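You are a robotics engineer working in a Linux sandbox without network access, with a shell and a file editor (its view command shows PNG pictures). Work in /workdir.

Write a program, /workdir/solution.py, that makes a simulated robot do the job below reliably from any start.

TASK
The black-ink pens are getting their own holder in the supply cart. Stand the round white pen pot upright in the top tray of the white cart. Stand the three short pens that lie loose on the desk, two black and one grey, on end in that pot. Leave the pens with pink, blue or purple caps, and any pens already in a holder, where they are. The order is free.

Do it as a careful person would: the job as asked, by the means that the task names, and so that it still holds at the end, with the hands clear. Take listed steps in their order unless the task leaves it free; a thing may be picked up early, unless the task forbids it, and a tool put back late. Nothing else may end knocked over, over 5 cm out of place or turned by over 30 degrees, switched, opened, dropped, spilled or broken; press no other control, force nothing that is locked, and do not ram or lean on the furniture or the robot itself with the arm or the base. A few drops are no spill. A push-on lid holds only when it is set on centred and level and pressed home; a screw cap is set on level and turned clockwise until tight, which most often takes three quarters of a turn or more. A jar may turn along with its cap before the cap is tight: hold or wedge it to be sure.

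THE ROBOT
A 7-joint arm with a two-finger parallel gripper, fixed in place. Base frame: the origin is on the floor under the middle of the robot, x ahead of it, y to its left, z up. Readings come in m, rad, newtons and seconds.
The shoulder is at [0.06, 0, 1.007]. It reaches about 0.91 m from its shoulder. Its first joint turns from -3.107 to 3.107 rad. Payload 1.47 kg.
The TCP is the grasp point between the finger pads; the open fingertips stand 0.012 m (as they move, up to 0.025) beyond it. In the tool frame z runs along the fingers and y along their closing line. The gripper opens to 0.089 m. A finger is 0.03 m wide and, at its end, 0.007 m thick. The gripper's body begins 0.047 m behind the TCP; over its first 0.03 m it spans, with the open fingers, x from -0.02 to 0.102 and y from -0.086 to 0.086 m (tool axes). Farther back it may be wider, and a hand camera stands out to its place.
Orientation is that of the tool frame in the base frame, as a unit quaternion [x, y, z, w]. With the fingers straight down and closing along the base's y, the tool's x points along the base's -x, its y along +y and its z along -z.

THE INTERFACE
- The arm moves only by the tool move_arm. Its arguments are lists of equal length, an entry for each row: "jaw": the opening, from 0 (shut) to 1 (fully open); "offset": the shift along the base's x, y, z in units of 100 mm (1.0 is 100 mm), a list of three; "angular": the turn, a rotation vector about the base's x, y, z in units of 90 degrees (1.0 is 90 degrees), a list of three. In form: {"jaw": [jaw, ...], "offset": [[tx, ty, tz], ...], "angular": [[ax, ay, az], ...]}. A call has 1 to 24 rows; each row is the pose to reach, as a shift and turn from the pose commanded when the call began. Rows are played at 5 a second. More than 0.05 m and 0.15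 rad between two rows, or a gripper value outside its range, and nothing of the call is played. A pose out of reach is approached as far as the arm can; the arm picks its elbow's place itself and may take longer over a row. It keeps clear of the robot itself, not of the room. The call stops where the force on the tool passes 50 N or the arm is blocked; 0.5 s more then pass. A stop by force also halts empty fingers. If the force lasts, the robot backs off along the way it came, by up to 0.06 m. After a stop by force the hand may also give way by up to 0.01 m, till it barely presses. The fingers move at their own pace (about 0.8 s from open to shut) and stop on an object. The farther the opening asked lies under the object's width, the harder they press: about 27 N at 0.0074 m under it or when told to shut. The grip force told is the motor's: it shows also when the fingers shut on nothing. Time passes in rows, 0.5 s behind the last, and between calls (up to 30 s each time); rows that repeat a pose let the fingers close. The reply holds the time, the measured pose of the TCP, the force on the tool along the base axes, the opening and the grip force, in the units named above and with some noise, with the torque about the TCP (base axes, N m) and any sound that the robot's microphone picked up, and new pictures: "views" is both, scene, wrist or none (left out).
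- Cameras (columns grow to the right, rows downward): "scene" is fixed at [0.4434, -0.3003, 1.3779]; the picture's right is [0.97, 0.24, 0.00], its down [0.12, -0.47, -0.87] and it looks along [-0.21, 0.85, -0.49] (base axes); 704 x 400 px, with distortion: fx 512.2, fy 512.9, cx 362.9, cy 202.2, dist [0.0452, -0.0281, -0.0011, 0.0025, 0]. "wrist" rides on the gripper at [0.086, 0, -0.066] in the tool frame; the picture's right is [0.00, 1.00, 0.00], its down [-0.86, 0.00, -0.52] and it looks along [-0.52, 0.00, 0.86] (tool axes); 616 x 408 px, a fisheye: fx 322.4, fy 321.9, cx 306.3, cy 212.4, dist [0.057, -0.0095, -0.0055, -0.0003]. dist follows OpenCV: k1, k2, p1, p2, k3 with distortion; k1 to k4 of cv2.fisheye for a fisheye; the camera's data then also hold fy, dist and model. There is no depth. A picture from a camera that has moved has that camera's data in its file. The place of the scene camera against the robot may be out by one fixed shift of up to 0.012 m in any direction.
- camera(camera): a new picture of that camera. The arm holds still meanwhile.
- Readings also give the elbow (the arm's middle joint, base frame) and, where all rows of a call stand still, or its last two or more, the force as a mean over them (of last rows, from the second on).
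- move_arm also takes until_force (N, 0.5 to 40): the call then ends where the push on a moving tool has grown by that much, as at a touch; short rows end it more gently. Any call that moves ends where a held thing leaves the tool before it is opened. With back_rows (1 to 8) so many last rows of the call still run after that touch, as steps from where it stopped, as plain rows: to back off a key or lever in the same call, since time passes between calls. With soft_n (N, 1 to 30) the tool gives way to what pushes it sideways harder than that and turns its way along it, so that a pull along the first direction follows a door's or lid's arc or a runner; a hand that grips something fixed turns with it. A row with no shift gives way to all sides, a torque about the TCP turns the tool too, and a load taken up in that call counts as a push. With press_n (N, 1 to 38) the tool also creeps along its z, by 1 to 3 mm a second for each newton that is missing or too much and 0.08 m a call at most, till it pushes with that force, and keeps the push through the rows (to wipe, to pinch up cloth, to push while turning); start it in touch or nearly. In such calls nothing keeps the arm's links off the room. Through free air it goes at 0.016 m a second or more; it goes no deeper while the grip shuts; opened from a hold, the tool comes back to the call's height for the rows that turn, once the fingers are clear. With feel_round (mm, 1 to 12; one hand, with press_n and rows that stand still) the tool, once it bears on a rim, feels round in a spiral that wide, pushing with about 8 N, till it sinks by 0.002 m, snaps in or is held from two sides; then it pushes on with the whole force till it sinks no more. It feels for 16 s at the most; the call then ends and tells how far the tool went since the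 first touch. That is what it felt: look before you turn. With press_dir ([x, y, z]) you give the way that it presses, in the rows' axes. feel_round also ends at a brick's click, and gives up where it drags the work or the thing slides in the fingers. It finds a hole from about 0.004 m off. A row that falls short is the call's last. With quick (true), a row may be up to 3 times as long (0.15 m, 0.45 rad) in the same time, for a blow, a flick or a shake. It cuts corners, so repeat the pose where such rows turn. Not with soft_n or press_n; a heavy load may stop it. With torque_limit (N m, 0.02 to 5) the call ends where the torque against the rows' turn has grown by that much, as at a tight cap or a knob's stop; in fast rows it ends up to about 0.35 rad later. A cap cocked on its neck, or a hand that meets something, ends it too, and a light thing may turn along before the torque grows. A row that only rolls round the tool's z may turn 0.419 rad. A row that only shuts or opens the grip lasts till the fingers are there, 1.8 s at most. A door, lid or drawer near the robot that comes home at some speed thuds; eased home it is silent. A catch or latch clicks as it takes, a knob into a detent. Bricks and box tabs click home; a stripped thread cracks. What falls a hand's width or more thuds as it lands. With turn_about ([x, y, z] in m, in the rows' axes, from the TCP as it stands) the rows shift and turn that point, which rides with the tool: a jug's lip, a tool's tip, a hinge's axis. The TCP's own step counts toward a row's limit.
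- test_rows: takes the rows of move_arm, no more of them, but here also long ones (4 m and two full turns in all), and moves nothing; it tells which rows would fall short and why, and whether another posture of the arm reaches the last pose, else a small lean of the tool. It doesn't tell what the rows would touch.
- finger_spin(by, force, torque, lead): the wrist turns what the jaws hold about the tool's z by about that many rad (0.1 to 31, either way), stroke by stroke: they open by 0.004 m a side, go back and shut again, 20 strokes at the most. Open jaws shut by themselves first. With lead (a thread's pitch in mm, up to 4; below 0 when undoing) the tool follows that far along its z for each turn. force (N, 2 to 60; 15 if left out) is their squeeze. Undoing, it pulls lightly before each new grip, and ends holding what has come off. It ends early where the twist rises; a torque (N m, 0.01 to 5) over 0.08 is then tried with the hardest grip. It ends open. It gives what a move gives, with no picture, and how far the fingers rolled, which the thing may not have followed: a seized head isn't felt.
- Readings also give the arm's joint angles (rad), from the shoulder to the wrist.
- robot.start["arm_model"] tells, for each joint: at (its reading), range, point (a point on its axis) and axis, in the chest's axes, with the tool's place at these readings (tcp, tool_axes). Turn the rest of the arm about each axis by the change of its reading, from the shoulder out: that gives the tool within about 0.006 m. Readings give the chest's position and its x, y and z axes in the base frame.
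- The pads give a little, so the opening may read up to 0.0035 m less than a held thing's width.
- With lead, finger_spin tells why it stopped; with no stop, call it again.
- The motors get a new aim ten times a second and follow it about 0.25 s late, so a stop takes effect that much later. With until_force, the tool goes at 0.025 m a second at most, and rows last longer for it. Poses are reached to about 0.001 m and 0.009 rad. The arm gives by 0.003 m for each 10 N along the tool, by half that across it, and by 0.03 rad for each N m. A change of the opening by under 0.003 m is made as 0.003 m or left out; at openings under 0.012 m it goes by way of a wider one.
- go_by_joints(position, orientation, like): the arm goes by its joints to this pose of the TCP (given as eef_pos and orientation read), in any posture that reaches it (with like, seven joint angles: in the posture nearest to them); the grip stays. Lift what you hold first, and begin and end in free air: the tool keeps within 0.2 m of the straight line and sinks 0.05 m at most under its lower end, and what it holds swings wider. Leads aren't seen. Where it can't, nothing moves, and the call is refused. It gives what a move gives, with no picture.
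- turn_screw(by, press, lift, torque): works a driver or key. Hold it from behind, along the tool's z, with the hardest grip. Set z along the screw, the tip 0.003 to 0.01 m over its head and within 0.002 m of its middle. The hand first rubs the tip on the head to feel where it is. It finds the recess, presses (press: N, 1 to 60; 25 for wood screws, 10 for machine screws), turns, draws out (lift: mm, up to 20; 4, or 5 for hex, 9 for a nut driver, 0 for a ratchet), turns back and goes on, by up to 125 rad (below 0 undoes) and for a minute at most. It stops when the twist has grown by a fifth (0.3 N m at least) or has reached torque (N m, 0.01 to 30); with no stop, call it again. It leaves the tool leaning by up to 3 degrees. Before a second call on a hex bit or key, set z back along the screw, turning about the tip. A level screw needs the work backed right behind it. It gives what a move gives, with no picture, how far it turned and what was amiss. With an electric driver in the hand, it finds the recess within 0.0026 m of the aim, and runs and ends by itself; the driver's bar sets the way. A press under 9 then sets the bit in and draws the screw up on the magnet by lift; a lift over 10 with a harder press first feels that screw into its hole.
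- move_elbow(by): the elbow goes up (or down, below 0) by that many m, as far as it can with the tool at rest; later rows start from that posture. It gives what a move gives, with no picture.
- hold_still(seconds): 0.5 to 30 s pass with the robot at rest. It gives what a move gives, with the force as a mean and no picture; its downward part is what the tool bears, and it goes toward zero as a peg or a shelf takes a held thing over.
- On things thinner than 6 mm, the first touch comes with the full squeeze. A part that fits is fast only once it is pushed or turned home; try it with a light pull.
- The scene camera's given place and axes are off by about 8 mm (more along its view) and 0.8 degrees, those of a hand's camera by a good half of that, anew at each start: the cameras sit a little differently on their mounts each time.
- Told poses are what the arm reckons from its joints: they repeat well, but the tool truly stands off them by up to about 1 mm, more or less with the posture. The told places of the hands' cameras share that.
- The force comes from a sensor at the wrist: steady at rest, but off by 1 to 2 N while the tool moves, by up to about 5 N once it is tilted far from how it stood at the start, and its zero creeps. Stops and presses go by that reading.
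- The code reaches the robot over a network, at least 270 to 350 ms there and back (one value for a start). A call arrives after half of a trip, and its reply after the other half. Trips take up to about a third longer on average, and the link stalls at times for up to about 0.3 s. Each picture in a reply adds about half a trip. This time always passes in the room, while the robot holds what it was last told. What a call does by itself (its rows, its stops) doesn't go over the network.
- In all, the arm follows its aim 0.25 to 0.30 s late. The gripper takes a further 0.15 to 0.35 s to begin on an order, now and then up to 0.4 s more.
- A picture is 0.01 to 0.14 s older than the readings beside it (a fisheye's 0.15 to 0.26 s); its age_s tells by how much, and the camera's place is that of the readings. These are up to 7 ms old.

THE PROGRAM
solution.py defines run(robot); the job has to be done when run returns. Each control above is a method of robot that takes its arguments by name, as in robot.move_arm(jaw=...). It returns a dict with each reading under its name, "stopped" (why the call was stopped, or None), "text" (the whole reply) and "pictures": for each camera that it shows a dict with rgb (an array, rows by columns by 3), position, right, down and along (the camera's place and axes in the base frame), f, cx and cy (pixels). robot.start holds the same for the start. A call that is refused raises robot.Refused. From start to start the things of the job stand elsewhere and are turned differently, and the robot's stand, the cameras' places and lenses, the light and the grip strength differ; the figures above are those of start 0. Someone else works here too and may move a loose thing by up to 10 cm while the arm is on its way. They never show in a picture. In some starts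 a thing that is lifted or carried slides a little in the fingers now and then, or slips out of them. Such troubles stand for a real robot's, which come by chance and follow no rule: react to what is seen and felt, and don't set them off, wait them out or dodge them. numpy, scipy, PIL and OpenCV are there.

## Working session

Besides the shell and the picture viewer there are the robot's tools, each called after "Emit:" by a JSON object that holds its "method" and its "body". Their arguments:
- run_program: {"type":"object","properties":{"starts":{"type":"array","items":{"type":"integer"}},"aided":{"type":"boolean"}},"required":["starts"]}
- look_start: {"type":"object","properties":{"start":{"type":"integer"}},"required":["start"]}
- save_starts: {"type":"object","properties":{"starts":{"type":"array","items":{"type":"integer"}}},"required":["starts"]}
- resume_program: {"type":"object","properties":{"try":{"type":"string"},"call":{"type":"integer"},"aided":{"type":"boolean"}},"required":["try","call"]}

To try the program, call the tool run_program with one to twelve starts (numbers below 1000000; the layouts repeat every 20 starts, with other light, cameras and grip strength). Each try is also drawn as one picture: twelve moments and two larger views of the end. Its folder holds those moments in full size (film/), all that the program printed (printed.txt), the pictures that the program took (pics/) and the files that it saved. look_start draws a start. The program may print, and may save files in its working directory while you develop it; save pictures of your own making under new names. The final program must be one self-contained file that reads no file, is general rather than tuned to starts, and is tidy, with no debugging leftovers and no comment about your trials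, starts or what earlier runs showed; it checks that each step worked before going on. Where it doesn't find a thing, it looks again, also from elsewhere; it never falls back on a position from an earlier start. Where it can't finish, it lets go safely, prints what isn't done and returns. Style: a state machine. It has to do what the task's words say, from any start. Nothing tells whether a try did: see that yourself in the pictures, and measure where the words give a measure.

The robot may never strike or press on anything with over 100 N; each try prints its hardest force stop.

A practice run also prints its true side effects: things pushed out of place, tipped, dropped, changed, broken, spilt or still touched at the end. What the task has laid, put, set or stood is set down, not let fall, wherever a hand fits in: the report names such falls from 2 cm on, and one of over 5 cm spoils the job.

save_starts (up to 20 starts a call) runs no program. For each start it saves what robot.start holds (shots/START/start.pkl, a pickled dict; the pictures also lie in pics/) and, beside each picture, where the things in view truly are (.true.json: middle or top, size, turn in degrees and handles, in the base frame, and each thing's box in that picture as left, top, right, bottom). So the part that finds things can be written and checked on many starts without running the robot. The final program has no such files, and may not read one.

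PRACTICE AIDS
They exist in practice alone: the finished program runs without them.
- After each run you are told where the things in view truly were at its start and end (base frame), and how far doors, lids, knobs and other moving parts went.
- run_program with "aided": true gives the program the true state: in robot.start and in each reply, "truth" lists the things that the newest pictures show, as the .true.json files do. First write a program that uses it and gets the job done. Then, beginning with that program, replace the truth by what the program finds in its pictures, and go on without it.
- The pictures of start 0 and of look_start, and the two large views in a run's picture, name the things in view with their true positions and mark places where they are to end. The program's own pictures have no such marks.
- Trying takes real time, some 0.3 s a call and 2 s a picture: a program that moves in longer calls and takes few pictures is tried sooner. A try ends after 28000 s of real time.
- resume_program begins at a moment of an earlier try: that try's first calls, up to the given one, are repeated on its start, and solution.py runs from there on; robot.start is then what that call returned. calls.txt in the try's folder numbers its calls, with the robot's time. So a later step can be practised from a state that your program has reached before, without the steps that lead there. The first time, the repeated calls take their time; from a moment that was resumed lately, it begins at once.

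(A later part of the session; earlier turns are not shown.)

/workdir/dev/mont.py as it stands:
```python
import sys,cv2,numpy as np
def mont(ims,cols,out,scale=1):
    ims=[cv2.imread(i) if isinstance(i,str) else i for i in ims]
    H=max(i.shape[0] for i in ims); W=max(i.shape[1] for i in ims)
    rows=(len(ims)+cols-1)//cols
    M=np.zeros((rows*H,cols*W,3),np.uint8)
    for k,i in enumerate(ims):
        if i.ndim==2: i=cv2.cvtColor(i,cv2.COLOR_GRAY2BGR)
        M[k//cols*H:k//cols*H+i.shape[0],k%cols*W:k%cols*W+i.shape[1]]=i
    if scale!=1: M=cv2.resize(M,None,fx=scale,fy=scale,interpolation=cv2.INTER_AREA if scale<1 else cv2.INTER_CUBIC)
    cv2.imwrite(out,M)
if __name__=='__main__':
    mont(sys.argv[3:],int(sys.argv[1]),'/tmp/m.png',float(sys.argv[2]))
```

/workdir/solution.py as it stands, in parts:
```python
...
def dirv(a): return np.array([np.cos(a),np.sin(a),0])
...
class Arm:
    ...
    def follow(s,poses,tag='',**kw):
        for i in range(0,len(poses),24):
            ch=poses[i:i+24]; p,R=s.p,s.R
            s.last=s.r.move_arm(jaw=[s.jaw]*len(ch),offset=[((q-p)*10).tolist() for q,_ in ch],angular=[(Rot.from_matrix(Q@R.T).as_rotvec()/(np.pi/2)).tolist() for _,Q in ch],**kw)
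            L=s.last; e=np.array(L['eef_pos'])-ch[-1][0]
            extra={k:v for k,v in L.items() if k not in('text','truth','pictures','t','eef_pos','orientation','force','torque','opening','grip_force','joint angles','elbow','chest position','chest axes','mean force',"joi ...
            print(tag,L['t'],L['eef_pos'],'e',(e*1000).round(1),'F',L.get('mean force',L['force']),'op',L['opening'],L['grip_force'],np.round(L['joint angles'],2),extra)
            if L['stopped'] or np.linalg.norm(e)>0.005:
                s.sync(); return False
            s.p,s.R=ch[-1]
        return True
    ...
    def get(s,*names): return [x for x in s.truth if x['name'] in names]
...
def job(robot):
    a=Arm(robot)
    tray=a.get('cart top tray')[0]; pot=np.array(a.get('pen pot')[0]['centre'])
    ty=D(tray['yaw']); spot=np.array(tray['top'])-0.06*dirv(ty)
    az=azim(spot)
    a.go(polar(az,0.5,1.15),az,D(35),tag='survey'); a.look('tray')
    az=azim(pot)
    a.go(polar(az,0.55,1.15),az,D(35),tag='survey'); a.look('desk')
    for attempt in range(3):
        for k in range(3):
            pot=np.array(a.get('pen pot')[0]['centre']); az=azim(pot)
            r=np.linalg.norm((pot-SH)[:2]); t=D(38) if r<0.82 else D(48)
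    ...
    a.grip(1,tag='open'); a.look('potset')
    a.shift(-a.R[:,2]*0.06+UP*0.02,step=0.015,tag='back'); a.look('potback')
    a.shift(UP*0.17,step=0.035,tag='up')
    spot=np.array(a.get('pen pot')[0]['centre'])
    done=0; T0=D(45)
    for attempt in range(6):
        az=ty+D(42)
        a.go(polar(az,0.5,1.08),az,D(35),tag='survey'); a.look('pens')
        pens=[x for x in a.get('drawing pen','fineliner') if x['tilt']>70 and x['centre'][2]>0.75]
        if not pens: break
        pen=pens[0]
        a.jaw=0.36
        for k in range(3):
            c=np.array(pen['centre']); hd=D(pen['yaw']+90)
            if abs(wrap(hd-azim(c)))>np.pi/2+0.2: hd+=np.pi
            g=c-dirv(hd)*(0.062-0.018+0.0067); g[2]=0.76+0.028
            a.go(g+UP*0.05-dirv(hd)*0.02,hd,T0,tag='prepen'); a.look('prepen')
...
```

View /workdir/runs/003_start0/film.png

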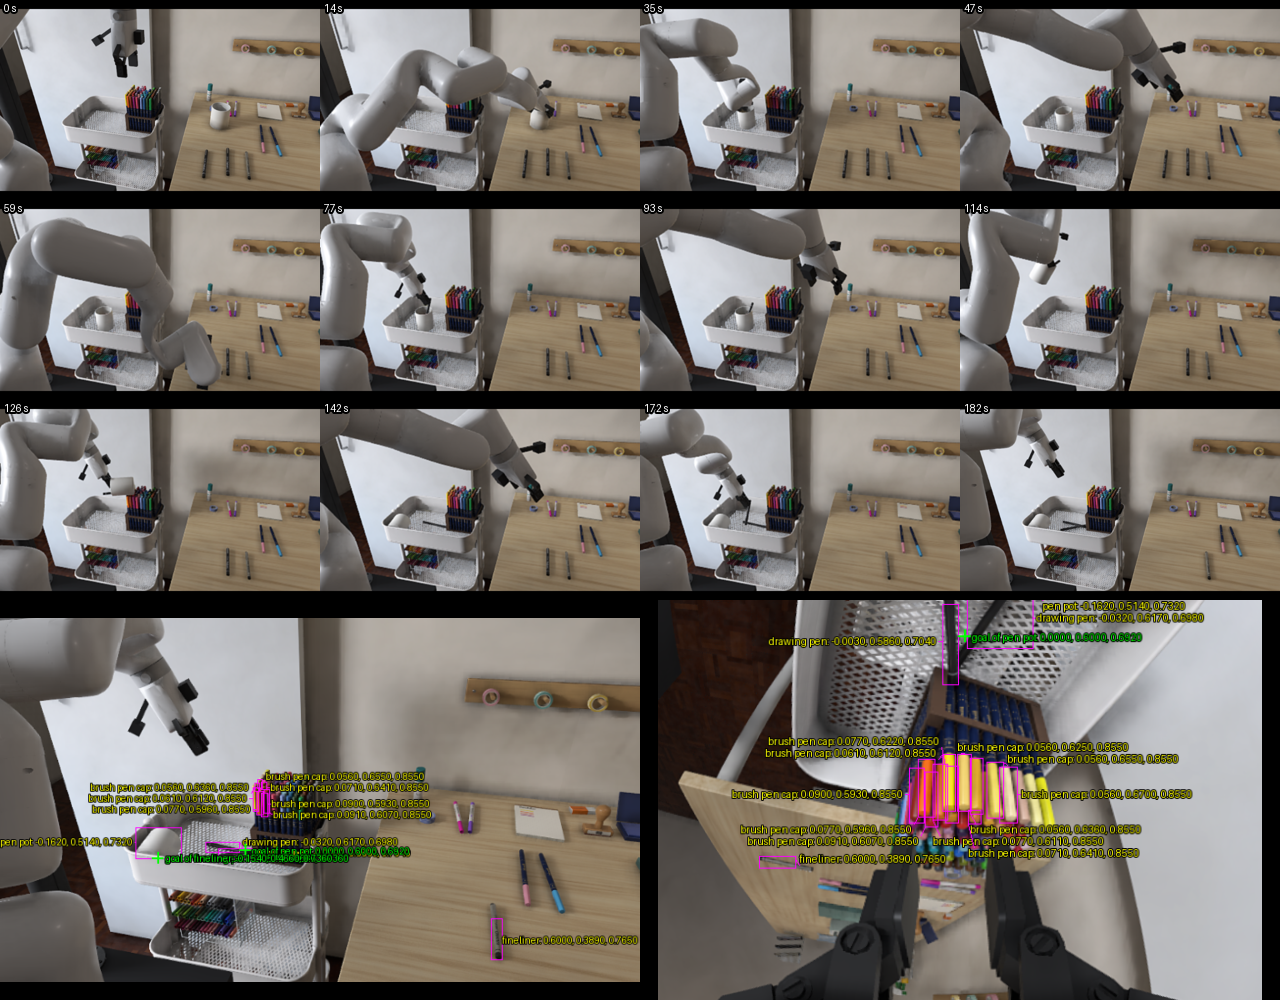

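```bash
cd /workdir; python3 - <<'EOF'
s=open('solution.py').read()
s=s.replace("x['tilt']>70 and x['centre'][2]>0.75","70<x['tilt']<110 and x['centre'][2]>0.75")
s=s.replace("LOG=[]","LOG=[]\nOUT=open('out.txt','w')\ndef print(*a): OUT.write(' '.join(map(str,a))+'\\n'); OUT.flush()")
s=s.replace("np.round(L['joint angles'],2),extra)","np.round(L['joint angles'],2),str(L['stopped'] or '')[:60],L.get('heard',''))")
s=s.replace("-0.06*dirv(ty)","-0.07*dirv(ty)")
open('solution.py','w').write(s)
EOF
```

```text
(no output)
```

Emit:
{"method": "run_program", "body": {"starts": [1,2,5,17], "aided": true}}

```text
start 1: the program ran to its end; ended at 184 s after 105 calls; force stops 0; side effects: none; picture: runs/004_start1/film.png
truly, at the start (base frame, m): pen pot middle [0.471, 0.623, 0.809], turned -83.0 degrees; cart top tray top [0.0, 0.55, 0.692], turned 0.0 degrees; drawing pen middle [0.45, 0.312, 0.766], turned 0.0 degrees; drawing pen middle [0.53, 0.342, 0.766], turned 0.0 degrees; fineliner middle [0.6, 0.339, 0.765], turned 0.0 degrees; drawing pen cap middle [0.45, 0.368, 0.766], turned 0.0 degrees; drawing pen cap middle [0.53, 0.398, 0.766], turned 0.0 degrees; brush pen cap middle [0.178, 0.543, 0.855], turned 15.0 degrees; brush pen cap middle [0.193, 0.557, 0.855], turned 80.0 degrees; brush pen cap middle [0.164, 0.543, 0.855], turned -50.0 degrees; brush pen cap middle [0.178, 0.557, 0.855], turned -23.0 degrees; brush pen cap middle [0.149, 0.543, 0.855], turned 5.0 degrees; brush pen cap middle [0.193, 0.572, 0.855], turned -129.0 degrees; brush pen cap middle [0.164, 0.557, 0.855], turned 85.0 degrees; brush pen cap middle [0.135, 0.543, 0.855], turned -50.0 degrees; brush pen cap middle [0.178, 0.576, 0.855], turned -160.0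 degrees
truly, at the end (base frame, m): pen pot middle [-0.07, 0.551, 0.741], turned -42.0 degrees; cart top tray top [0.0, 0.55, 0.692], turned 0.0 degrees; drawing pen middle [-0.057, 0.551, 0.763], turned 148.0 degrees; drawing pen middle [-0.012, 0.631, 0.698], turned 171.0 degrees; fineliner middle [0.011, 0.604, 0.697], turned -20.0 degrees; brush pen cap middle [0.056, 0.557, 0.855], turned -58.0 degrees; brush pen cap middle [0.061, 0.571, 0.855], turned -60.0 degrees; brush pen cap middle [0.06, 0.59, 0.855], turned -83.0 degrees; brush pen cap middle [0.071, 0.543, 0.855], turned -75.0 degrees; brush pen cap middle [0.071, 0.562, 0.855], turned 18.0 degrees; brush pen cap middle [0.056, 0.605, 0.855], turned -104.0 degrees; brush pen cap middle [0.075, 0.577, 0.855], turned 0.0 degrees; brush pen cap middle [0.074, 0.591, 0.855], turned -125.0 degrees; brush pen cap middle [0.062, 0.618, 0.855], turned -122.0 degrees; brush pen cap middle [0.086, 0.543, 0.855], turned -105.0 degrees; brush pen cap middle [0.071, 0.605, 0.855], turned 84.0 degrees

start 2: the program ran to its end; ended at 187 s after 102 calls; force stops 0; side effects: none; picture: runs/004_start2/film.png
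truly, at the start (base frame, m): pen pot middle [0.691, 0.177, 0.809], turned -133.0 degrees; cart top tray top [0.424, 0.495, 0.692], turned -45.0 degrees; drawing pen middle [0.574, 0.009, 0.766], turned -45.0 degrees; drawing pen middle [0.652, -0.027, 0.766], turned -45.0 degrees; fineliner middle [0.7, -0.078, 0.765], turned -45.0 degrees; brush pen cap middle [0.524, 0.384, 0.855], turned -40.0 degrees; brush pen cap middle [0.535, 0.374, 0.855], turned -95.0 degrees; brush pen cap middle [0.514, 0.395, 0.855], turned -95.0 degrees; brush pen cap middle [0.545, 0.364, 0.855], turned -30.0 degrees; brush pen cap middle [0.5, 0.409, 0.855], turned -40.0 degrees; brush pen cap middle [0.49, 0.419, 0.855], turned -80.0 degrees; brush pen cap middle [0.479, 0.429, 0.855], turned -150.0 degrees; brush pen cap middle [0.545, 0.384, 0.855], turned 40.0 degrees; brush pen cap middle [0.524, 0.405, 0.855], turned -115.0 degrees; brush pen cap middle [0.555, 0.374, 0.855], turned -68.0 degrees; brush pen cap middle [0.469, 0.44, 0.855], turned -120.0 degrees
truly, at the end (base frame, m): pen pot middle [0.376, 0.545, 0.741], turned -89.0 degrees; cart top tray top [0.424, 0.495, 0.692], turned -45.0 degrees; drawing pen middle [0.396, 0.538, 0.769], turned 82.0 degrees; drawing pen middle [0.465, 0.35, 0.698], turned -150.0 degrees; fineliner middle [0.419, 0.38, 0.705], turned -87.0 degrees; brush pen cap middle [0.469, 0.44, 0.855], turned -120.0 degrees; brush pen cap middle [0.479, 0.429, 0.855], turned -150.0 degrees; brush pen cap middle [0.49, 0.419, 0.855], turned -80.0 degrees; brush pen cap middle [0.5, 0.409, 0.855], turned -40.0 degrees; brush pen cap middle [0.469, 0.461, 0.855], turned -103.0 degrees; brush pen cap middle [0.493, 0.436, 0.855], turned -54.0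 degrees; brush pen cap middle [0.483, 0.454, 0.855], turned -27.0 degrees; brush pen cap middle [0.504, 0.426, 0.855], turned 155.0 degrees; brush pen cap middle [0.514, 0.395, 0.855], turned -95.0 degrees; brush pen cap middle [0.514, 0.415, 0.855], turned -91.0 degrees; brush pen cap middle [0.479, 0.471, 0.855], turned -102.0 degrees

start 5: the program ran to its end; ended at 177 s after 102 calls; force stops 0; side effects: ink on the floor; ink/cap on the floor; ink on the floor; ink/cap on the floor; ink was dropped, not set down; picture: runs/004_start5/film.png
truly, at the start (base frame, m): pen pot middle [0.588, 0.635, 0.809], turned -178.0 degrees; cart top tray top [0.05, 0.65, 0.692], turned 0.0 degrees; drawing pen middle [0.5, 0.412, 0.766], turned 0.0 degrees; drawing pen middle [0.58, 0.442, 0.766], turned 0.0 degrees; fineliner middle [0.65, 0.439, 0.765], turned 0.0 degrees; brush pen cap middle [0.121, 0.643, 0.855], turned -75.0 degrees; brush pen cap middle [0.136, 0.643, 0.855], turned -105.0 degrees; brush pen cap middle [0.106, 0.657, 0.855], turned -58.0 degrees; brush pen cap middle [0.15, 0.643, 0.855], turned -35.0 degrees; brush pen cap middle [0.121, 0.662, 0.855], turned 18.0 degrees; brush pen cap middle [0.165, 0.643, 0.855], turned 5.0 degrees; brush pen cap middle [0.141, 0.657, 0.855], turned -9.0 degrees; brush pen cap middle [0.106, 0.672, 0.855], turned -57.0 degrees; brush pen cap middle [0.155, 0.657, 0.855], turned -160.0 degrees; brush pen cap middle [0.185, 0.643, 0.855], turned -50.0 degrees; brush pen cap middle [0.121, 0.676, 0.855], turned 0.0 degrees
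truly, at the end (base frame, m): pen pot middle [-0.02, 0.651, 0.741], turned -131.0 degrees; cart top tray top [0.05, 0.65, 0.692], turned 0.0 degrees; drawing pen middle [0.309, 0.474, 0.006], turned 53.0 degrees; fineliner middle [0.65, 0.439, 0.765], turned 0.0 degrees; brush pen cap middle [0.228, 0.643, 0.855], turned 15.0 degrees; brush pen cap middle [0.214, 0.643, 0.855], turned -50.0 degrees; brush pen cap middle [0.199, 0.643, 0.855], turned 5.0 degrees; brush pen cap middle [0.243, 0.657, 0.855], turned 80.0 degrees; brush pen cap middle [0.185, 0.643, 0.855], turned -50.0 degrees; brush pen cap middle [0.228, 0.657, 0.855], turned -23.0 degrees; brush pen cap middle [0.214, 0.657, 0.855], turned 85.0 degrees; brush pen cap middle [0.165, 0.643, 0.855], turned 5.0 degrees; brush pen cap middle [0.243, 0.672, 0.855], turned -129.0 degrees; brush pen cap middle [0.199, 0.662, 0.855], turned -72.0 degrees; brush pen cap middle [0.185, 0.657, 0.855], turned -70.0 degrees; brush pen cap middle [0.15, 0.643, 0.855], turned -35.0 degrees

start 17: the program ran to its end; ended at 189 s after 104 calls; force stops 0; side effects: liner on the floor; liner/cap on the floor; picture: runs/004_start17/film.png
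truly, at the start (base frame, m): pen pot middle [0.575, 0.254, 0.809], turned 62.0 degrees; cart top tray top [0.05, 0.6, 0.692], turned 0.0 degrees; drawing pen middle [0.5, 0.362, 0.766], turned 0.0 degrees; drawing pen middle [0.58, 0.392, 0.766], turned 0.0 degrees; fineliner middle [0.65, 0.389, 0.765], turned 0.0 degrees; brush pen cap middle [0.228, 0.593, 0.855], turned 15.0 degrees; brush pen cap middle [0.214, 0.593, 0.855], turned -50.0 degrees; brush pen cap middle [0.199, 0.593, 0.855], turned 5.0 degrees; brush pen cap middle [0.185, 0.593, 0.855], turned -50.0 degrees; brush pen cap middle [0.243, 0.607, 0.855], turned 80.0 degrees; brush pen cap middle [0.228, 0.607, 0.855], turned -23.0 degrees; brush pen cap middle [0.214, 0.607, 0.855], turned 85.0 degrees; brush pen cap middle [0.165, 0.593, 0.855], turned 5.0 degrees; brush pen cap middle [0.199, 0.612, 0.855], turned -72.0 degrees; brush pen cap middle [0.185, 0.607, 0.855], turned -70.0 degrees; brush pen cap middle [0.243, 0.622, 0.855], turned -129.0 degrees
truly, at the end (base frame, m): pen pot middle [-0.02, 0.601, 0.741], turned 134.0 degrees; cart top tray top [0.05, 0.6, 0.692], turned 0.0 degrees; fineliner middle [0.284, 0.486, 0.005], turned 36.0 degrees; brush pen cap middle [0.228, 0.593, 0.855], turned 15.0 degrees; brush pen cap middle [0.243, 0.607, 0.855], turned 80.0 degrees; brush pen cap middle [0.214, 0.593, 0.855], turned -50.0 degrees; brush pen cap middle [0.228, 0.607, 0.855], turned -23.0 degrees; brush pen cap middle [0.243, 0.622, 0.855], turned -129.0 degrees; brush pen cap middle [0.199, 0.593, 0.855], turned 5.0 degrees; brush pen cap middle [0.214, 0.607, 0.855], turned 85.0 degrees; brush pen cap middle [0.243, 0.636, 0.855], turned 39.0 degrees; brush pen cap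 middle [0.228, 0.626, 0.855], turned -160.0 degrees; brush pen cap middle [0.185, 0.593, 0.855], turned -50.0 degrees; brush pen cap middle [0.214, 0.622, 0.855], turned 5.0 degrees; brush pen cap middle [0.199, 0.612, 0.855], turned -72.0 degrees; brush pen cap middle [0.228, 0.641, 0.855], turned 86.0 degrees
```

```bash
cd /workdir/runs; for d in 00[4-7]*; do echo == $d; grep -E "LOST|MOVED|left|thud|see (potlift|potup|potcarry|potdown|potset|penlift|penup|pencarry|penhover|penafter)|tip z" $d/out.txt | cut -c1-150; done
```

```text
== 004_start1
POT MOVED
    see potlift pen pot [0.406, 0.625, 0.849] -84.0 0 tool [-19.6  -0.1  24.8]
    see potup pen pot [0.407, 0.624, 0.969] -84.0 0 tool [-20.    0.6  25. ]
    see potcarry pen pot [-0.07, 0.55, 0.97] -42.0 0 tool [-19.1   0.5  25.1]
    see potdown pen pot [-0.069, 0.551, 0.767] -41.0 0 tool [-18.3   1.3  24.9]
    see potset pen pot [-0.069, 0.551, 0.741] -42.0 0 tool [-19.5   1.2  24.8]
    see penlift drawing pen [0.45, 0.311, 0.806] 1.0 90 tool [19.   0.1 52.2]
    see penup drawing pen [0.45, 0.286, 0.979] 14.0 129 tool [17.1 -0.5 54.3]
    see pencarry drawing pen [-0.016, 0.573, 0.973] 135.0 164 tool [16.5 -0.6 54.9]
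    see penhover drawing pen [-0.016, 0.573, 0.888] 135.0 164 tool [17.  -0.4 55.3]
   tip z 0.7004043692937956
    see penlift drawing pen [0.53, 0.342, 0.807] 1.0 90 tool [20.5 -0.6 51.2]
    see penup drawing pen [0.53, 0.319, 0.981] 10.0 125 tool [19.2 -0.3 52.5]
    see pencarry drawing pen [-0.023, 0.591, 0.973] 128.0 165 tool [16.7 -0.2 54.6]
    see penhover drawing pen [-0.023, 0.591, 0.888] 128.0 165 tool [16.7  0.2 55.1]
   tip z 0.7945157029860451
open 133.2 [-0.0384, 0.5851, 0.9236] e [0. 0. 0.] F [0.34, 0.48, -0.07] op 0.0268 0.1 [ 2.01  0.43 -0.15  1.66 -0.44  1.06 -1.45]  thud
    see penlift fineliner [0.6, 0.34, 0.806] 0.0 90 tool [20.   0.3 53.6]
    see penup fineliner [0.599, 0.317, 0.98] -4.0 125 tool [20.1 -0.7 54.1]
    see pencarry fineliner [0.05, 0.528, 0.971] 94.0 162 tool [18.2 -0.5 56.2]
    see penhover fineliner [-0.008, 0.557, 0.887] 105.0 166 tool [16.3  0.3 55.9]
   tip z 0.7930841928969923
open 179.6 [-0.0241, 0.5503, 0.9221] e [0. 0. 0.] F [0.34, 0.36, 0.13] op 0.0272 0.0 [ 2.2   0.32 -0.36  1.85 -0.39  0.97 -1.47]  thud
== 004_start17
    see potlift pen pot [0.575, 0.254, 0.849] 62.0 0 tool [-19.2  -0.2  25.5]
    see potup pen pot [0.575, 0.254, 0.969] 62.0 0 tool [-19.6  -0.3  25.5]
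    see potcarry pen pot [-0.021, 0.6, 0.969] 134.0 0 tool [-19.6  -0.4  25. ]
    see potdown pen pot [-0.02, 0.6, 0.766] 134.0 0 tool [-20.4  -0.6  25.5]
    see potset pen pot [-0.02, 0.6, 0.741] 134.0 0 tool [-19.9  -0.2  25.4]
    see penlift drawing pen [0.5, 0.362, 0.806] -1.0 90 tool [18.9  0.8 52.5]
    see penup drawing pen [0.5, 0.339, 0.981] 6.0 126 tool [19.6  0.  52.6]
    see pencarry drawing pen [0.032, 0.617, 0.973] 118.0 161 tool [19.6  0.2 52.5]
    see penhover drawing pen [0.032, 0.617, 0.89] 118.0 161 tool [19.4  0.4 51.5]
   tip z 0.6976438154680202
    see penlift drawing pen [0.58, 0.392, 0.806] 1.0 90 tool [20.   0.  52.8]
    see penup drawing pen [0.58, 0.369, 0.981] 10.0 125 tool [19.6 -0.7 52.7]
    see pencarry drawing pen [0.026, 0.634, 0.974] 124.0 160 tool [19.   0.1 52.3]
    see penhover drawing pen [0.026, 0.633, 0.89] 124.0 160 tool [19.  -0.1 51.9]
   tip z 0.698060443432537
    see penlift fineliner [0.65, 0.389, 0.806] 0.0 90 tool [20.3  0.4 53.3]
    see penup fineliner [0.65, 0.369, 0.965] -7.0 122 tool [20.5 -0.3 54.3]
    see pencarry fineliner [0.421, 0.445, 0.96] 28.0 135 tool [19.9  0.5 53.8]
    see penhover fineliner [0.416, 0.446, 0.959] 29.0 136 tool [20.3 -0.4 53.7]
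   tip z 0.7730261288355531
open 184.7 [0.3823, 0.4159, 0.8818] e [-0.4 -0.1  0.5] F [-0.27, 0.06, 0.05] op 0.0272 0.1 [ 2.92 -1.01 -1.63  1.87 -1.05  1.37 -0.67]  thud, thud
== 004_start2
    see potlift pen pot [0.691, 0.177, 0.849] -133.0 0 tool [-19.4  -0.7  24.3]
    see potup pen pot [0.692, 0.177, 0.968] -133.0 0 tool [-19.6   0.1  26.2]
    see potcarry pen pot [0.375, 0.544, 0.969] -89.0 0 tool [-19.2   0.5  25.1]
    see potdown pen pot [0.375, 0.545, 0.766] -89.0 0 tool [-19.8   0.1  25.6]
    see potset pen pot [0.376, 0.545, 0.741] -89.0 0 tool [-19.4   0.3  25.9]
    see penlift drawing pen [0.574, 0.009, 0.806] -45.0 90 tool [19.8  0.9 53.1]
    see penup drawing pen [0.558, -0.007, 0.981] -37.0 125 tool [19.9  0.4 53. ]
    see pencarry drawing pen [0.427, 0.527, 0.973] 82.0 161 tool [19.7  0.1 53.4]
    see penhover drawing pen [0.427, 0.526, 0.889] 83.0 161 tool [19.5  0.1 53. ]
   tip z 0.699812083975385
    see penlift drawing pen [0.652, -0.026, 0.806] -44.0 90 tool [19.8 -0.9 53.4]
    see penup drawing pen [0.636, -0.042, 0.98] -34.0 125 tool [19.7 -0.9 53.9]
    see pencarry drawing pen [0.481, 0.372, 0.972] 52.0 152 tool [19.1 -0.2 55.3]
    see penhover drawing pen [0.48, 0.372, 0.972] 52.0 152 tool [18.8 -1.  54.4]
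   tip z 0.7749332957838397
    see penlift fineliner [0.7, -0.078, 0.806] -45.0 90 tool [18.9 -0.  52.4]
    see penup fineliner [0.684, -0.094, 0.981] -48.0 125 tool [18.4 -0.1 53. ]
    see pencarry fineliner [0.467, 0.38, 0.973] 40.0 153 tool [18.5 -0.7 53.6]
    see penhover fineliner [0.466, 0.381, 0.973] 40.0 153 tool [19.4 -0.5 53.2]
   tip z 0.7728418649980227
open 182.7 [0.4233, 0.3969, 0.8977] e [ 0.5  0.7 -0.3] F [-0.07, -0.07, -0.21] op 0.0272 0.1 [ 3.05 -0.94 -1.69  1.76 -1.18  1.58 -0.78]  thud
== 004_start5
    see potlift pen pot [0.589, 0.635, 0.848] -178.0 0 tool [-23.8   0.8  22.3]
    see potup pen pot [0.588, 0.635, 0.969] -178.0 0 tool [-24.    0.4  21.7]
    see potcarry pen pot [-0.018, 0.65, 0.968] -131.0 0 tool [-24.5   1.9  21.9]
    see potdown pen pot [-0.02, 0.65, 0.766] -131.0 0 tool [-23.4   0.3  21.6]
    see potset pen pot [-0.02, 0.651, 0.741] -131.0 0 tool [-23.5   0.8  22.4]
    see penlift drawing pen [0.5, 0.412, 0.806] 0.0 90 tool [19.8  0.5 52.7]
    see penup drawing pen [0.5, 0.389, 0.981] 10.0 125 tool [19.7  0.  53.2]
    see pencarry drawing pen [0.359, 0.463, 0.977] 43.0 135 tool [19.2 -0.1 53.7]
    see penhover drawing pen [0.357, 0.463, 0.977] 43.0 135 tool [19.6 -0.4 53.2]
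   tip z 0.7912071946146246
open 85.9 [0.322, 0.4325, 0.8988] e [0.7 0.4 0.2] F [0.04, 0.04, -0.01] op 0.0269 0.1 [ 2.96 -0.77 -1.68  1.96 -0.83  1.22 -0.5 ]  thud, thud
    see penlift drawing pen [0.58, 0.442, 0.806] 1.0 90 tool [18.9 -0.7 52.4]
    see penup drawing pen [0.58, 0.419, 0.98] 10.0 124 tool [18.6  0.1 52.6]
    see pencarry drawing pen [0.569, 0.424, 0.98] 12.0 125 tool [19.3 -0.4 51.6]
    see penhover drawing pen [0.559, 0.427, 0.978] 14.0 126 tool [19.1 -0.2 52.1]
   tip z 0.8006440140334949
open 128.7 [0.5149, 0.3857, 0.8945] e [-0.  -0.1 -0.2] F [0.13, 0.12, -0.1] op 0.0269 0.0 [ 2.82 -1.11 -1.67  1.65 -1.06  1.3  -0.37]  thud
    see penlift drawing pen [0.517, 0.356, 0.806] 6.0 90 tool [19.3  0.2 52.1]
    see penup drawing pen [0.52, 0.333, 0.981] 14.0 125 tool [18.7  0.8 52.7]
    see pencarry drawing pen [0.313, 0.454, 0.976] 58.0 140 tool [18.   0.  52.4]
    see penhover drawing pen [0.313, 0.455, 0.976] 58.0 139 tool [18.3  0.1 52.6]
   tip z 0.7856237672597289
open 172.3 [0.2773, 0.4305, 0.8982] e [-0.3 -0.4 -0. ] F [0.1, -0.14, 0.21] op 0.0269 0.1 [ 3.   -0.7  -1.65  2.03 -0.82  1.23 -0.7 ]  thud, thud, thu
```

```bash
cd /workdir/runs; grep -v "see" 004_start5/out.txt | sed -n '14,25p;31,42p' | sed -E 's/ F \[[^]]*\] op [0-9.]+ [0-9.]+//' | cut -c1-190; echo; grep -v see 004_start1/out.txt | grep -E "^(in|touch|hover)" | cut -c1-200
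cat > /workdir/dev/showlog.py <<'EOF'
import sys,pickle,cv2
sys.path.insert(0,'/workdir/dev')
from mont import mont
d,cols,sc=sys.argv[1],int(sys.argv[2]),float(sys.argv[3])
L=pickle.load(open(f'/workdir/runs/{d}/log.pkl','rb'))
ims=[]
for a in sys.argv[4:]:
    t,_,k=a.partition(':')
    c=[e for e in L if e['tag']==t]
    for e in (c if k=='' else [c[int(k)]]):
        im=e['pic']['rgb'][...,::-1].copy(); cv2.putText(im,t,(5,15),0,0.5,(0,255,0),1); ims.append(im)
mont(ims,cols,'/tmp/m.png',sc)
EOF
python3 /workdir/dev/showlog.py 004_start1 3 0.85 prepot:1 atpot:0 potset:0 potback:0 prepen:0 pengrip:0 penup:0 penhover:0 penin:0 penafter:0 penhover:1 penin:1
```

```text
up 46.9 [-0.0151, 0.6058, 1.0039] e [-0.2 -0.3  0.6] [ 1.62  0.08  0.06  2.26 -0.1  -0.04  0.09]  
survey 51.2 [0.4311, 0.3338, 1.08] e [-0.5 -0.8  0. ] [ 1.06 -0.36 -0.3   2.31 -0.2   0.57  0.14]  
prepen 54.4 [0.4996, 0.3408, 0.8383] e [-0.4 -0.5  0.3] [ 2.58 -0.71 -2.02  2.22  0.38  0.27 -1.59]  
low 56.9 [0.4997, 0.3612, 0.7954] e [-0.3 -0.1 -0.6] [ 2.71 -0.83 -2.12  2.18  0.34  0.18 -1.6 ]  
touch 60.6 [0.4999, 0.3604, 0.7882] e [-0.1 -0.9  8.2] [ 2.71 -0.85 -2.13  2.17  0.33  0.16 -1.6 ] stopped in row 11: the force on the tool changed by as much  
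ease 61.7 [0.4998, 0.3611, 0.7892] e [-0.1  0.7 -0.5] [ 2.71 -0.85 -2.12  2.17  0.33  0.17 -1.6 ]  
grip 63.8 [0.4999, 0.3611, 0.7892] e [ 0.   0.7 -0.5] [ 2.71 -0.85 -2.12  2.17  0.33  0.17 -1.6 ]  
lift 66.0 [0.4997, 0.3608, 0.8293] e [-0.2  0.4 -0.4] [ 2.66 -0.75 -2.06  2.19  0.34  0.23 -1.54]  
lift 68.8 [0.5001, 0.3602, 1.0299] e [ 0.2 -0.2  0.2] [ 2.87 -0.42 -2.03  1.61 -0.26  1.22 -0.72]  
carry 71.5 [0.3685, 0.4462, 1.0307] e [ 340.9 -219.4    1. ] [ 3.06 -0.72 -1.64  1.54 -0.71  1.54 -0.66]  
hover 73.1 [0.3671, 0.4461, 1.0302] e [ 339.5 -219.5   84.8] [ 3.06 -0.71 -1.63  1.55 -0.71  1.54 -0.67]  
in 78.6 [0.3351, 0.4363, 0.9369] e [0.7 0.2 0.7] [ 2.96 -0.75 -1.64  1.86 -0.78  1.31 -0.55]  
survey 94.3 [0.4319, 0.3345, 1.0806] e [ 0.3 -0.1  0.6] [ 1.87 -0.65 -0.94  2.25 -0.87  0.8   0.61]  
prepen 97.8 [0.5806, 0.3721, 0.8379] e [ 0.6  0.8 -0.1] [ 2.55 -1.39 -1.79  1.79 -0.94  0.63 -0.71]  
low 100.3 [0.5805, 0.3921, 0.7956] e [ 0.5  0.8 -0.4] [ 2.63 -1.44 -1.87  1.74 -0.98  0.57 -0.71]  
touch 104.1 [0.5808, 0.392, 0.7882] e [0.8 0.7 8.2] [ 2.63 -1.45 -1.88  1.74 -0.99  0.56 -0.71] stopped in row 12: the force on the tool changed by as much  
ease 105.2 [0.5808, 0.3919, 0.7894] e [ 0.  -0.1 -0.3] [ 2.63 -1.45 -1.88  1.74 -0.99  0.56 -0.71]  
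grip 107.3 [0.5807, 0.392, 0.7894] e [-0.1  0.  -0.3] [ 2.63 -1.45 -1.88  1.74 -0.99  0.56 -0.71]  
lift 109.5 [0.5808, 0.3915, 0.8295] e [ 0.  -0.5 -0.2] [ 2.61 -1.4  -1.82  1.76 -0.95  0.61 -0.69]  
lift 112.6 [0.5796, 0.3909, 1.0282] e [-1.2 -1.1 -1.5] [ 3.05 -1.06 -1.58  1.09 -1.01  1.62 -0.51]  
carry 114.2 [0.57, 0.3959, 1.0274] e [ 547.7 -286.9   -2.3] [ 3.06 -1.02 -1.64  1.11 -0.95  1.6  -0.53]  
hover 115.9 [0.5607, 0.3998, 1.0263] e [ 401.5 -211.2   60.4] [ 3.07 -1.01 -1.64  1.13 -0.95  1.61 -0.54]  
in 121.3 [0.5274, 0.3893, 0.9328] e [-0.6 -0.5  0.5] [ 2.86 -1.08 -1.64  1.54 -1.01  1.38 -0.41]  
touch 126.2 [0.5147, 0.3858, 0.8941] e [-0.2  0.  -0.6] [ 2.82 -1.11 -1.67  1.65 -1.06  1.3  -0.37]  

touch 38.1 [-0.0703, 0.5508, 0.7726] e [-0.3  0.8 14.6] F [0.3, 0.3, -0.1] op 0.082 27.2 [ 2.34  0.69 -0.74  2.25 -0.84 -0.54  0.99] stopped in row 16: the force on the tool changed by as much  
touch 59.8 [0.4504, 0.2609, 0.788] e [ 0.4 -0.4  8. ] F [0.0, -0.1, -0.2] op 0.032 0.0 [ 0.73  0.33 -0.39  2.36  1.48  0.85 -2.46] stopped in row 10: the force on the tool changed by as much  
hover 76.2 [-0.0237, 0.5704, 0.9453] e [-0.4 -0.2 -0.1] F [-0.1, 0.1, 0.3] op 0.0112 27.8 [ 1.53  0.36  0.4   1.71 -0.64  1.15 -1.36]  
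in 81.7 [-0.0548, 0.5571, 0.8516] e [-0.1 -0.   0.1] F [0.4, 0.4, -0.1] op 0.0112 27.5 [ 1.58  0.48  0.39  1.81 -0.75  1.01 -1.17]  
touch 85.4 [-0.0628, 0.5538, 0.8294] e [ 4.5  2.1 15.5] F [0.2, 0.5, 0.8] op 0.0112 28.0 [ 1.6   0.52  0.38  1.82 -0.78  0.98 -1.12] stopped in row 14: the force on the tool changed by as much  
touch 109.4 [0.531, 0.2904, 0.7881] e [ 1.  -0.9  8.1] F [-0.2, 0.2, 0.0] op 0.0316 0.1 [ 0.84  0.57 -0.55  2.05  1.49  1.   -2.33] stopped in row 11: the force on the tool changed by as much  
hover 126.5 [-0.0308, 0.5877, 0.945] e [-0.5  0.6 -0.4] F [0.3, 0.3, -0.4] op 0.0112 28.0 [ 2.01  0.4  -0.17  1.64 -0.42  1.09 -1.49]  
in 129.3 [-0.0385, 0.585, 0.9236] e [23.3 11.3 72.1] F [0.6, 0.6, 0.3] op 0.0112 27.8 [ 2.01  0.43 -0.15  1.67 -0.44  1.05 -1.45] stopped in row 4: the force on the tool changed by as much a 
touch 130.7 [-0.0384, 0.5851, 0.9236] e [12.7  5.5 37.6] F [0.4, 0.3, 0.7] op 0.0112 27.9 [ 2.01  0.43 -0.15  1.66 -0.44  1.06 -1.45] stopped in row 3: the force on the tool changed by as much a 
touch 154.9 [0.6001, 0.2879, 0.7882] e [ 0.1 -0.4  8.2] F [0.1, 0.0, 0.1] op 0.032 0.0 [ 2.6  -1.   -2.16  1.88  0.02  0.45 -1.5 ] stopped in row 11: the force on the tool changed by as much  
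hover 172.9 [-0.0161, 0.5532, 0.9445] e [ 0.1 -0.8 -0.9] F [0.2, 0.2, -0.1] op 0.0104 28.0 [ 2.2   0.29 -0.38  1.82 -0.39  1.02 -1.51]  
in 175.7 [-0.0246, 0.5505, 0.9223] e [23.   9.9 70.8] F [0.1, 0.4, 0.2] op 0.0104 28.3 [ 2.2   0.32 -0.36  1.85 -0.39  0.97 -1.47] stopped in row 4: the force on the tool changed by as much a 
touch 177.1 [-0.0241, 0.5503, 0.9221] e [13.1  5.2 37.4] F [0.3, 0.4, 0.9] op 0.0104 28.7 [ 2.2   0.32 -0.36  1.85 -0.39  0.97 -1.47] stopped in row 3: the force on the tool changed by as much a 
```

View /tmp/m.png

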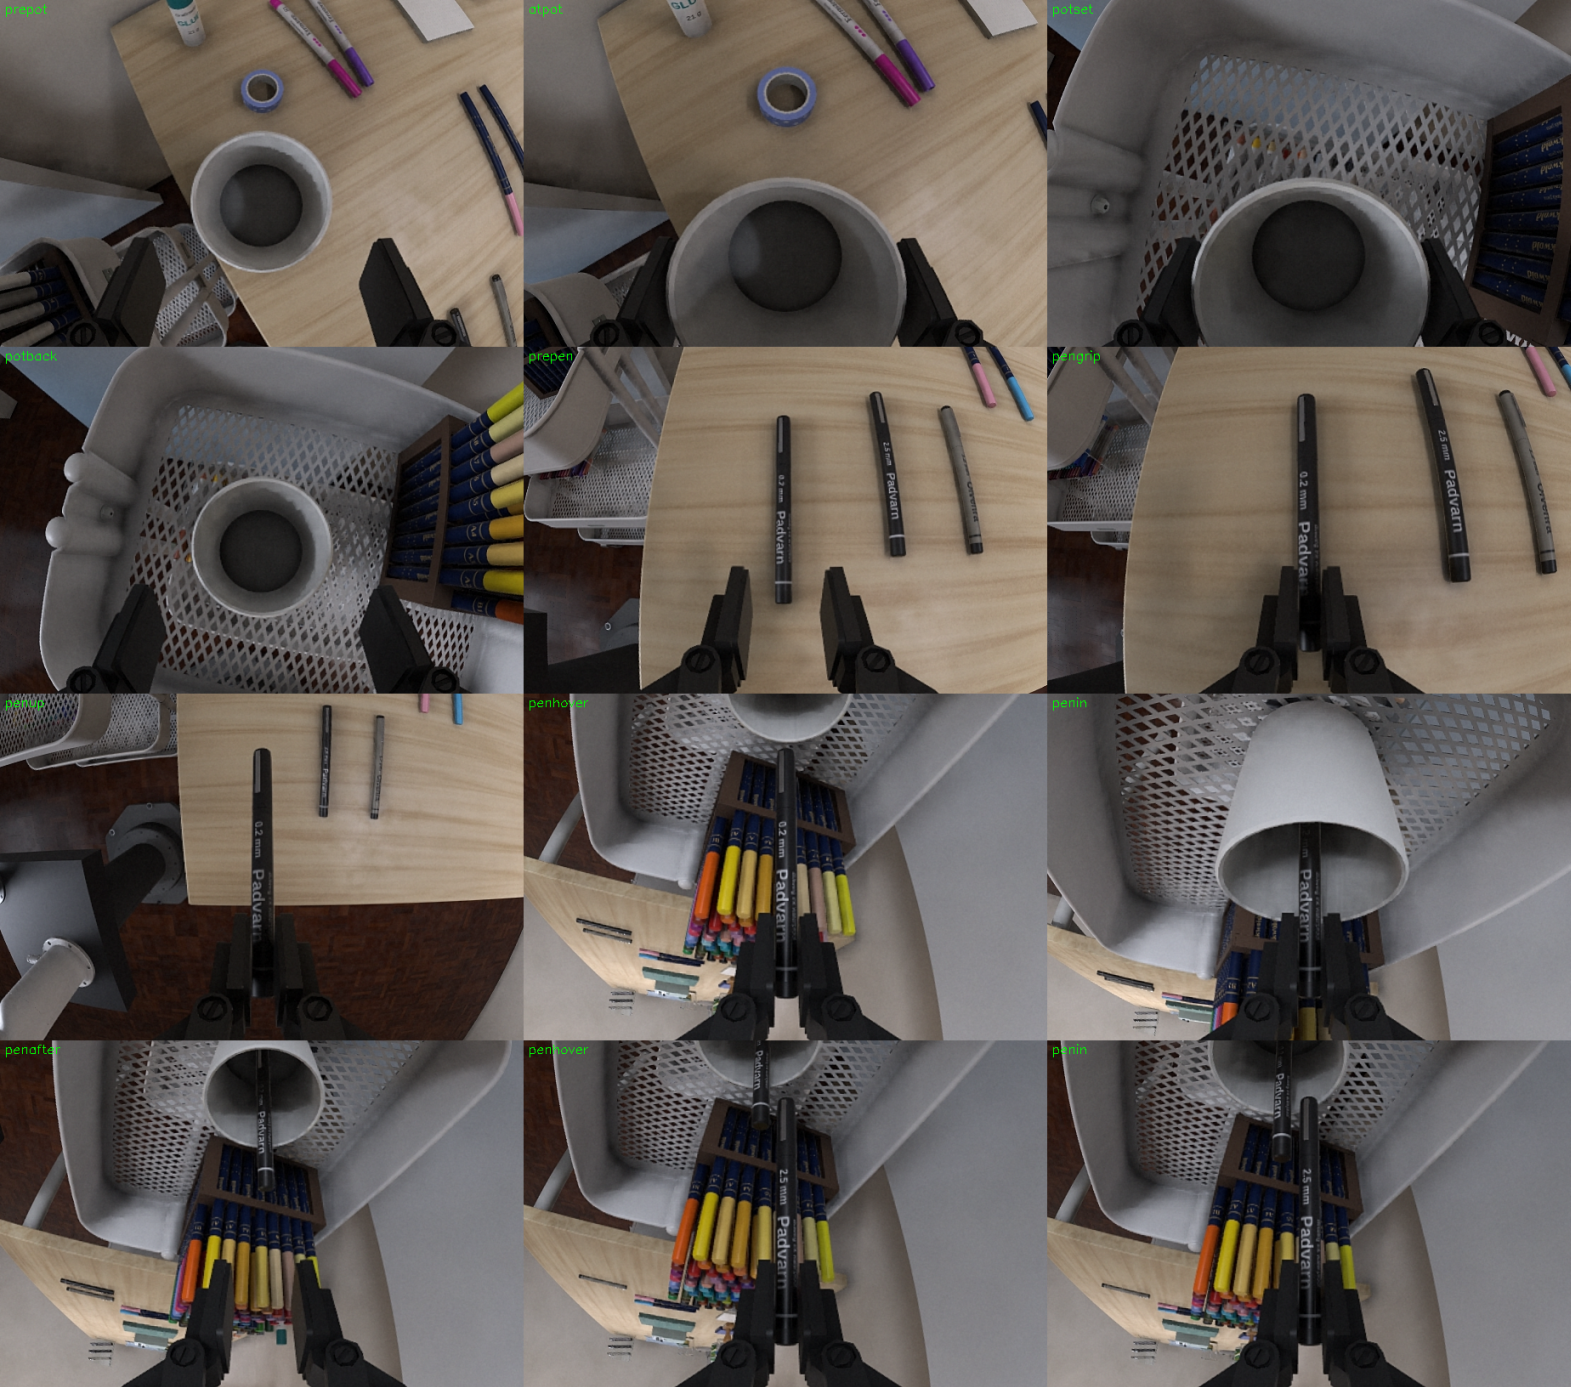

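```bash
cd /workdir; cat > dev/kin.py <<'EOF'
import numpy as np, pickle
from scipy.spatial.transform import Rotation as Rot
UP=np.array([0,0,1.]); D=np.radians
def wrap(a): return (a+np.pi)%(2*np.pi)-np.pi
def dirv(a): return np.array([np.cos(a),np.sin(a),0])
def azim(p): return np.arctan2(p[1],p[0]-0.06)
def hand(heading,tilt):
    h=dirv(heading)
    x=np.cos(tilt)*h+np.sin(tilt)*UP; z=np.sin(tilt)*h-np.cos(tilt)*UP
    return np.column_stack([x,np.cross(z,x),z])
def polar(az,r,z): return np.array([0.06+r*np.cos(az),r*np.sin(az),z])
import cv2
class Kinematics:
    def __init__(self,start):
        m=start['arm_model']; chest=np.array(start['chest position'])
        self.at=np.array(m['at']); self.low,self.high=np.array(m['range']).T
        self.points=np.array(m['point'])+chest; self.axes=np.array(m['axis'])
        self.tcp=np.array(m['tcp'])+chest; self.frame=Rot.from_quat(start['orientation']).as_matrix()
    def forward(self,q):
        R,t=np.eye(3),np.zeros(3); pts=[];axs=[]
        for p,a,d in zip(self.points,self.axes,q-self.at):
            pts.append(R@p+t); axs.append(R@a)
            Q=cv2.Rodrigues(a*d)[0]; t=t+R@(p-Q@p); R=R@Q
        tcp=R@self.tcp+t; axs=np.array(axs)
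        return tcp,R@self.frame,np.vstack([np.cross(axs,tcp-np.array(pts)).T,axs.T])
    def solve(self,p,R,seed,hold=0.0):
        q=np.array(seed,float)
        for i in range(60):
            tcp,F,J=self.forward(q)
            e=np.r_[p-tcp,0.3*cv2.Rodrigues(R@F.T)[0].ravel(),0.1*(hold-q[2])]
            if np.linalg.norm(e)<5e-4: return q
            J=np.vstack([J[:3],0.3*J[3:],0.1*np.eye(7)[2]])
            dq=np.linalg.solve(J.T@J+1e-4*np.eye(7),J.T@e)
            q=q+dq*min(1,0.4/np.abs(dq).max())
        return None
if __name__=='__main__':
    K=Kinematics(pickle.load(open('/workdir/shots/0/start.pkl','rb')))
    np.set_printoptions(precision=2,suppress=True)
    for name,t,z,rs,rels in [('pick',45,0.79,[0.45,0.55,0.7,0.8],[0,30,60,90,110]),('place',-25,0.83,[0.55,0.62,0.68],[70,90,110,130])]:
      for r in rs:
        for rel in rels:
            q=np.array([0,0.3,0,1.8,0,1.5,0]); p=polar(0,r,z)
            q=K.solve(polar(0,min(r,0.6),z),hand(0,0),q); q=K.solve(polar(0,min(r,0.6),z),hand(D(rel),0),q+[0,0,0,0,0,0,-D(rel)])
            q=K.solve(p,hand(D(rel),D(t)),q)
            print(name,r,rel,q)
EOF
python3 dev/kin.py
```

```text
pick 0.45 0 [-0.    0.4   0.    2.79 -0.   -0.84 -0.  ]
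pick 0.45 30 [-0.09  0.18 -0.    2.52  2.06  0.48 -2.58]
pick 0.45 60 [-0.26  0.27  0.    2.4   1.34  0.78 -2.46]
pick 0.45 90 [-0.31  0.44  0.    2.12  0.86  1.08 -2.5 ]
pick 0.45 110 [-0.29  0.56  0.    1.9   0.63  1.28 -2.59]
pick 0.55 0 [-0.    0.51 -0.    2.46 -0.   -0.62  0.  ]
pick 0.55 30 [-0.05  0.4   0.    2.19  1.92  0.42 -2.38]
pick 0.55 60 [-0.21  0.49 -0.    2.06  1.26  0.78 -2.29]
pick 0.55 90 [-0.27  0.68 -0.    1.72  0.83  1.17 -2.35]
pick 0.55 110 [-0.25  0.84  0.    1.41  0.63  1.43 -2.44]
pick 0.7 0 [-0.    0.78  0.    1.88 -0.   -0.3   0.  ]
pick 0.7 30 [-0.03  0.76 -0.    1.64  1.49  0.38 -1.89]
pick 0.7 60 [-0.17  0.89  0.    1.4   1.06  0.87 -1.95]
pick 0.7 90 [-0.24  1.38  0.    0.49  0.76  1.53 -1.95]
pick 0.7 110 None
pick 0.8 0 [ 0.    1.05  0.    1.33  0.01 -0.03 -0.01]
pick 0.8 30 [-0.04  1.08  0.    1.12  1.05  0.45 -1.43]
pick 0.8 60 None
pick 0.8 90 None
pick 0.8 110 None
place 0.55 70 [ 0.15  0.58  0.    1.65 -0.42  1.16 -0.86]
place 0.55 90 [ 0.15  0.48  0.    1.83 -0.53  0.97 -1.09]
place 0.55 110 [ 0.13  0.4   0.    1.98 -0.64  0.76 -1.33]
place 0.55 130 [ 0.08  0.34 -0.    2.11 -0.72  0.55 -1.6 ]
place 0.62 70 [ 0.14  0.83 -0.    1.24 -0.4   1.31 -0.94]
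place 0.62 90 [ 0.14  0.7   0.    1.47 -0.49  1.09 -1.17]
place 0.62 110 [ 0.12  0.6   0.    1.67 -0.58  0.86 -1.42]
place 0.62 130 [ 0.08  0.52  0.    1.82 -0.63  0.63 -1.71]
place 0.68 70 None
place 0.68 90 [ 0.14  0.95  0.    1.04 -0.46  1.24 -1.26]
place 0.68 110 [ 0.12  0.8   0.    1.33 -0.52  0.97 -1.51]
place 0.68 130 [ 0.08  0.71  0.    1.53 -0.55  0.72 -1.8 ]
```

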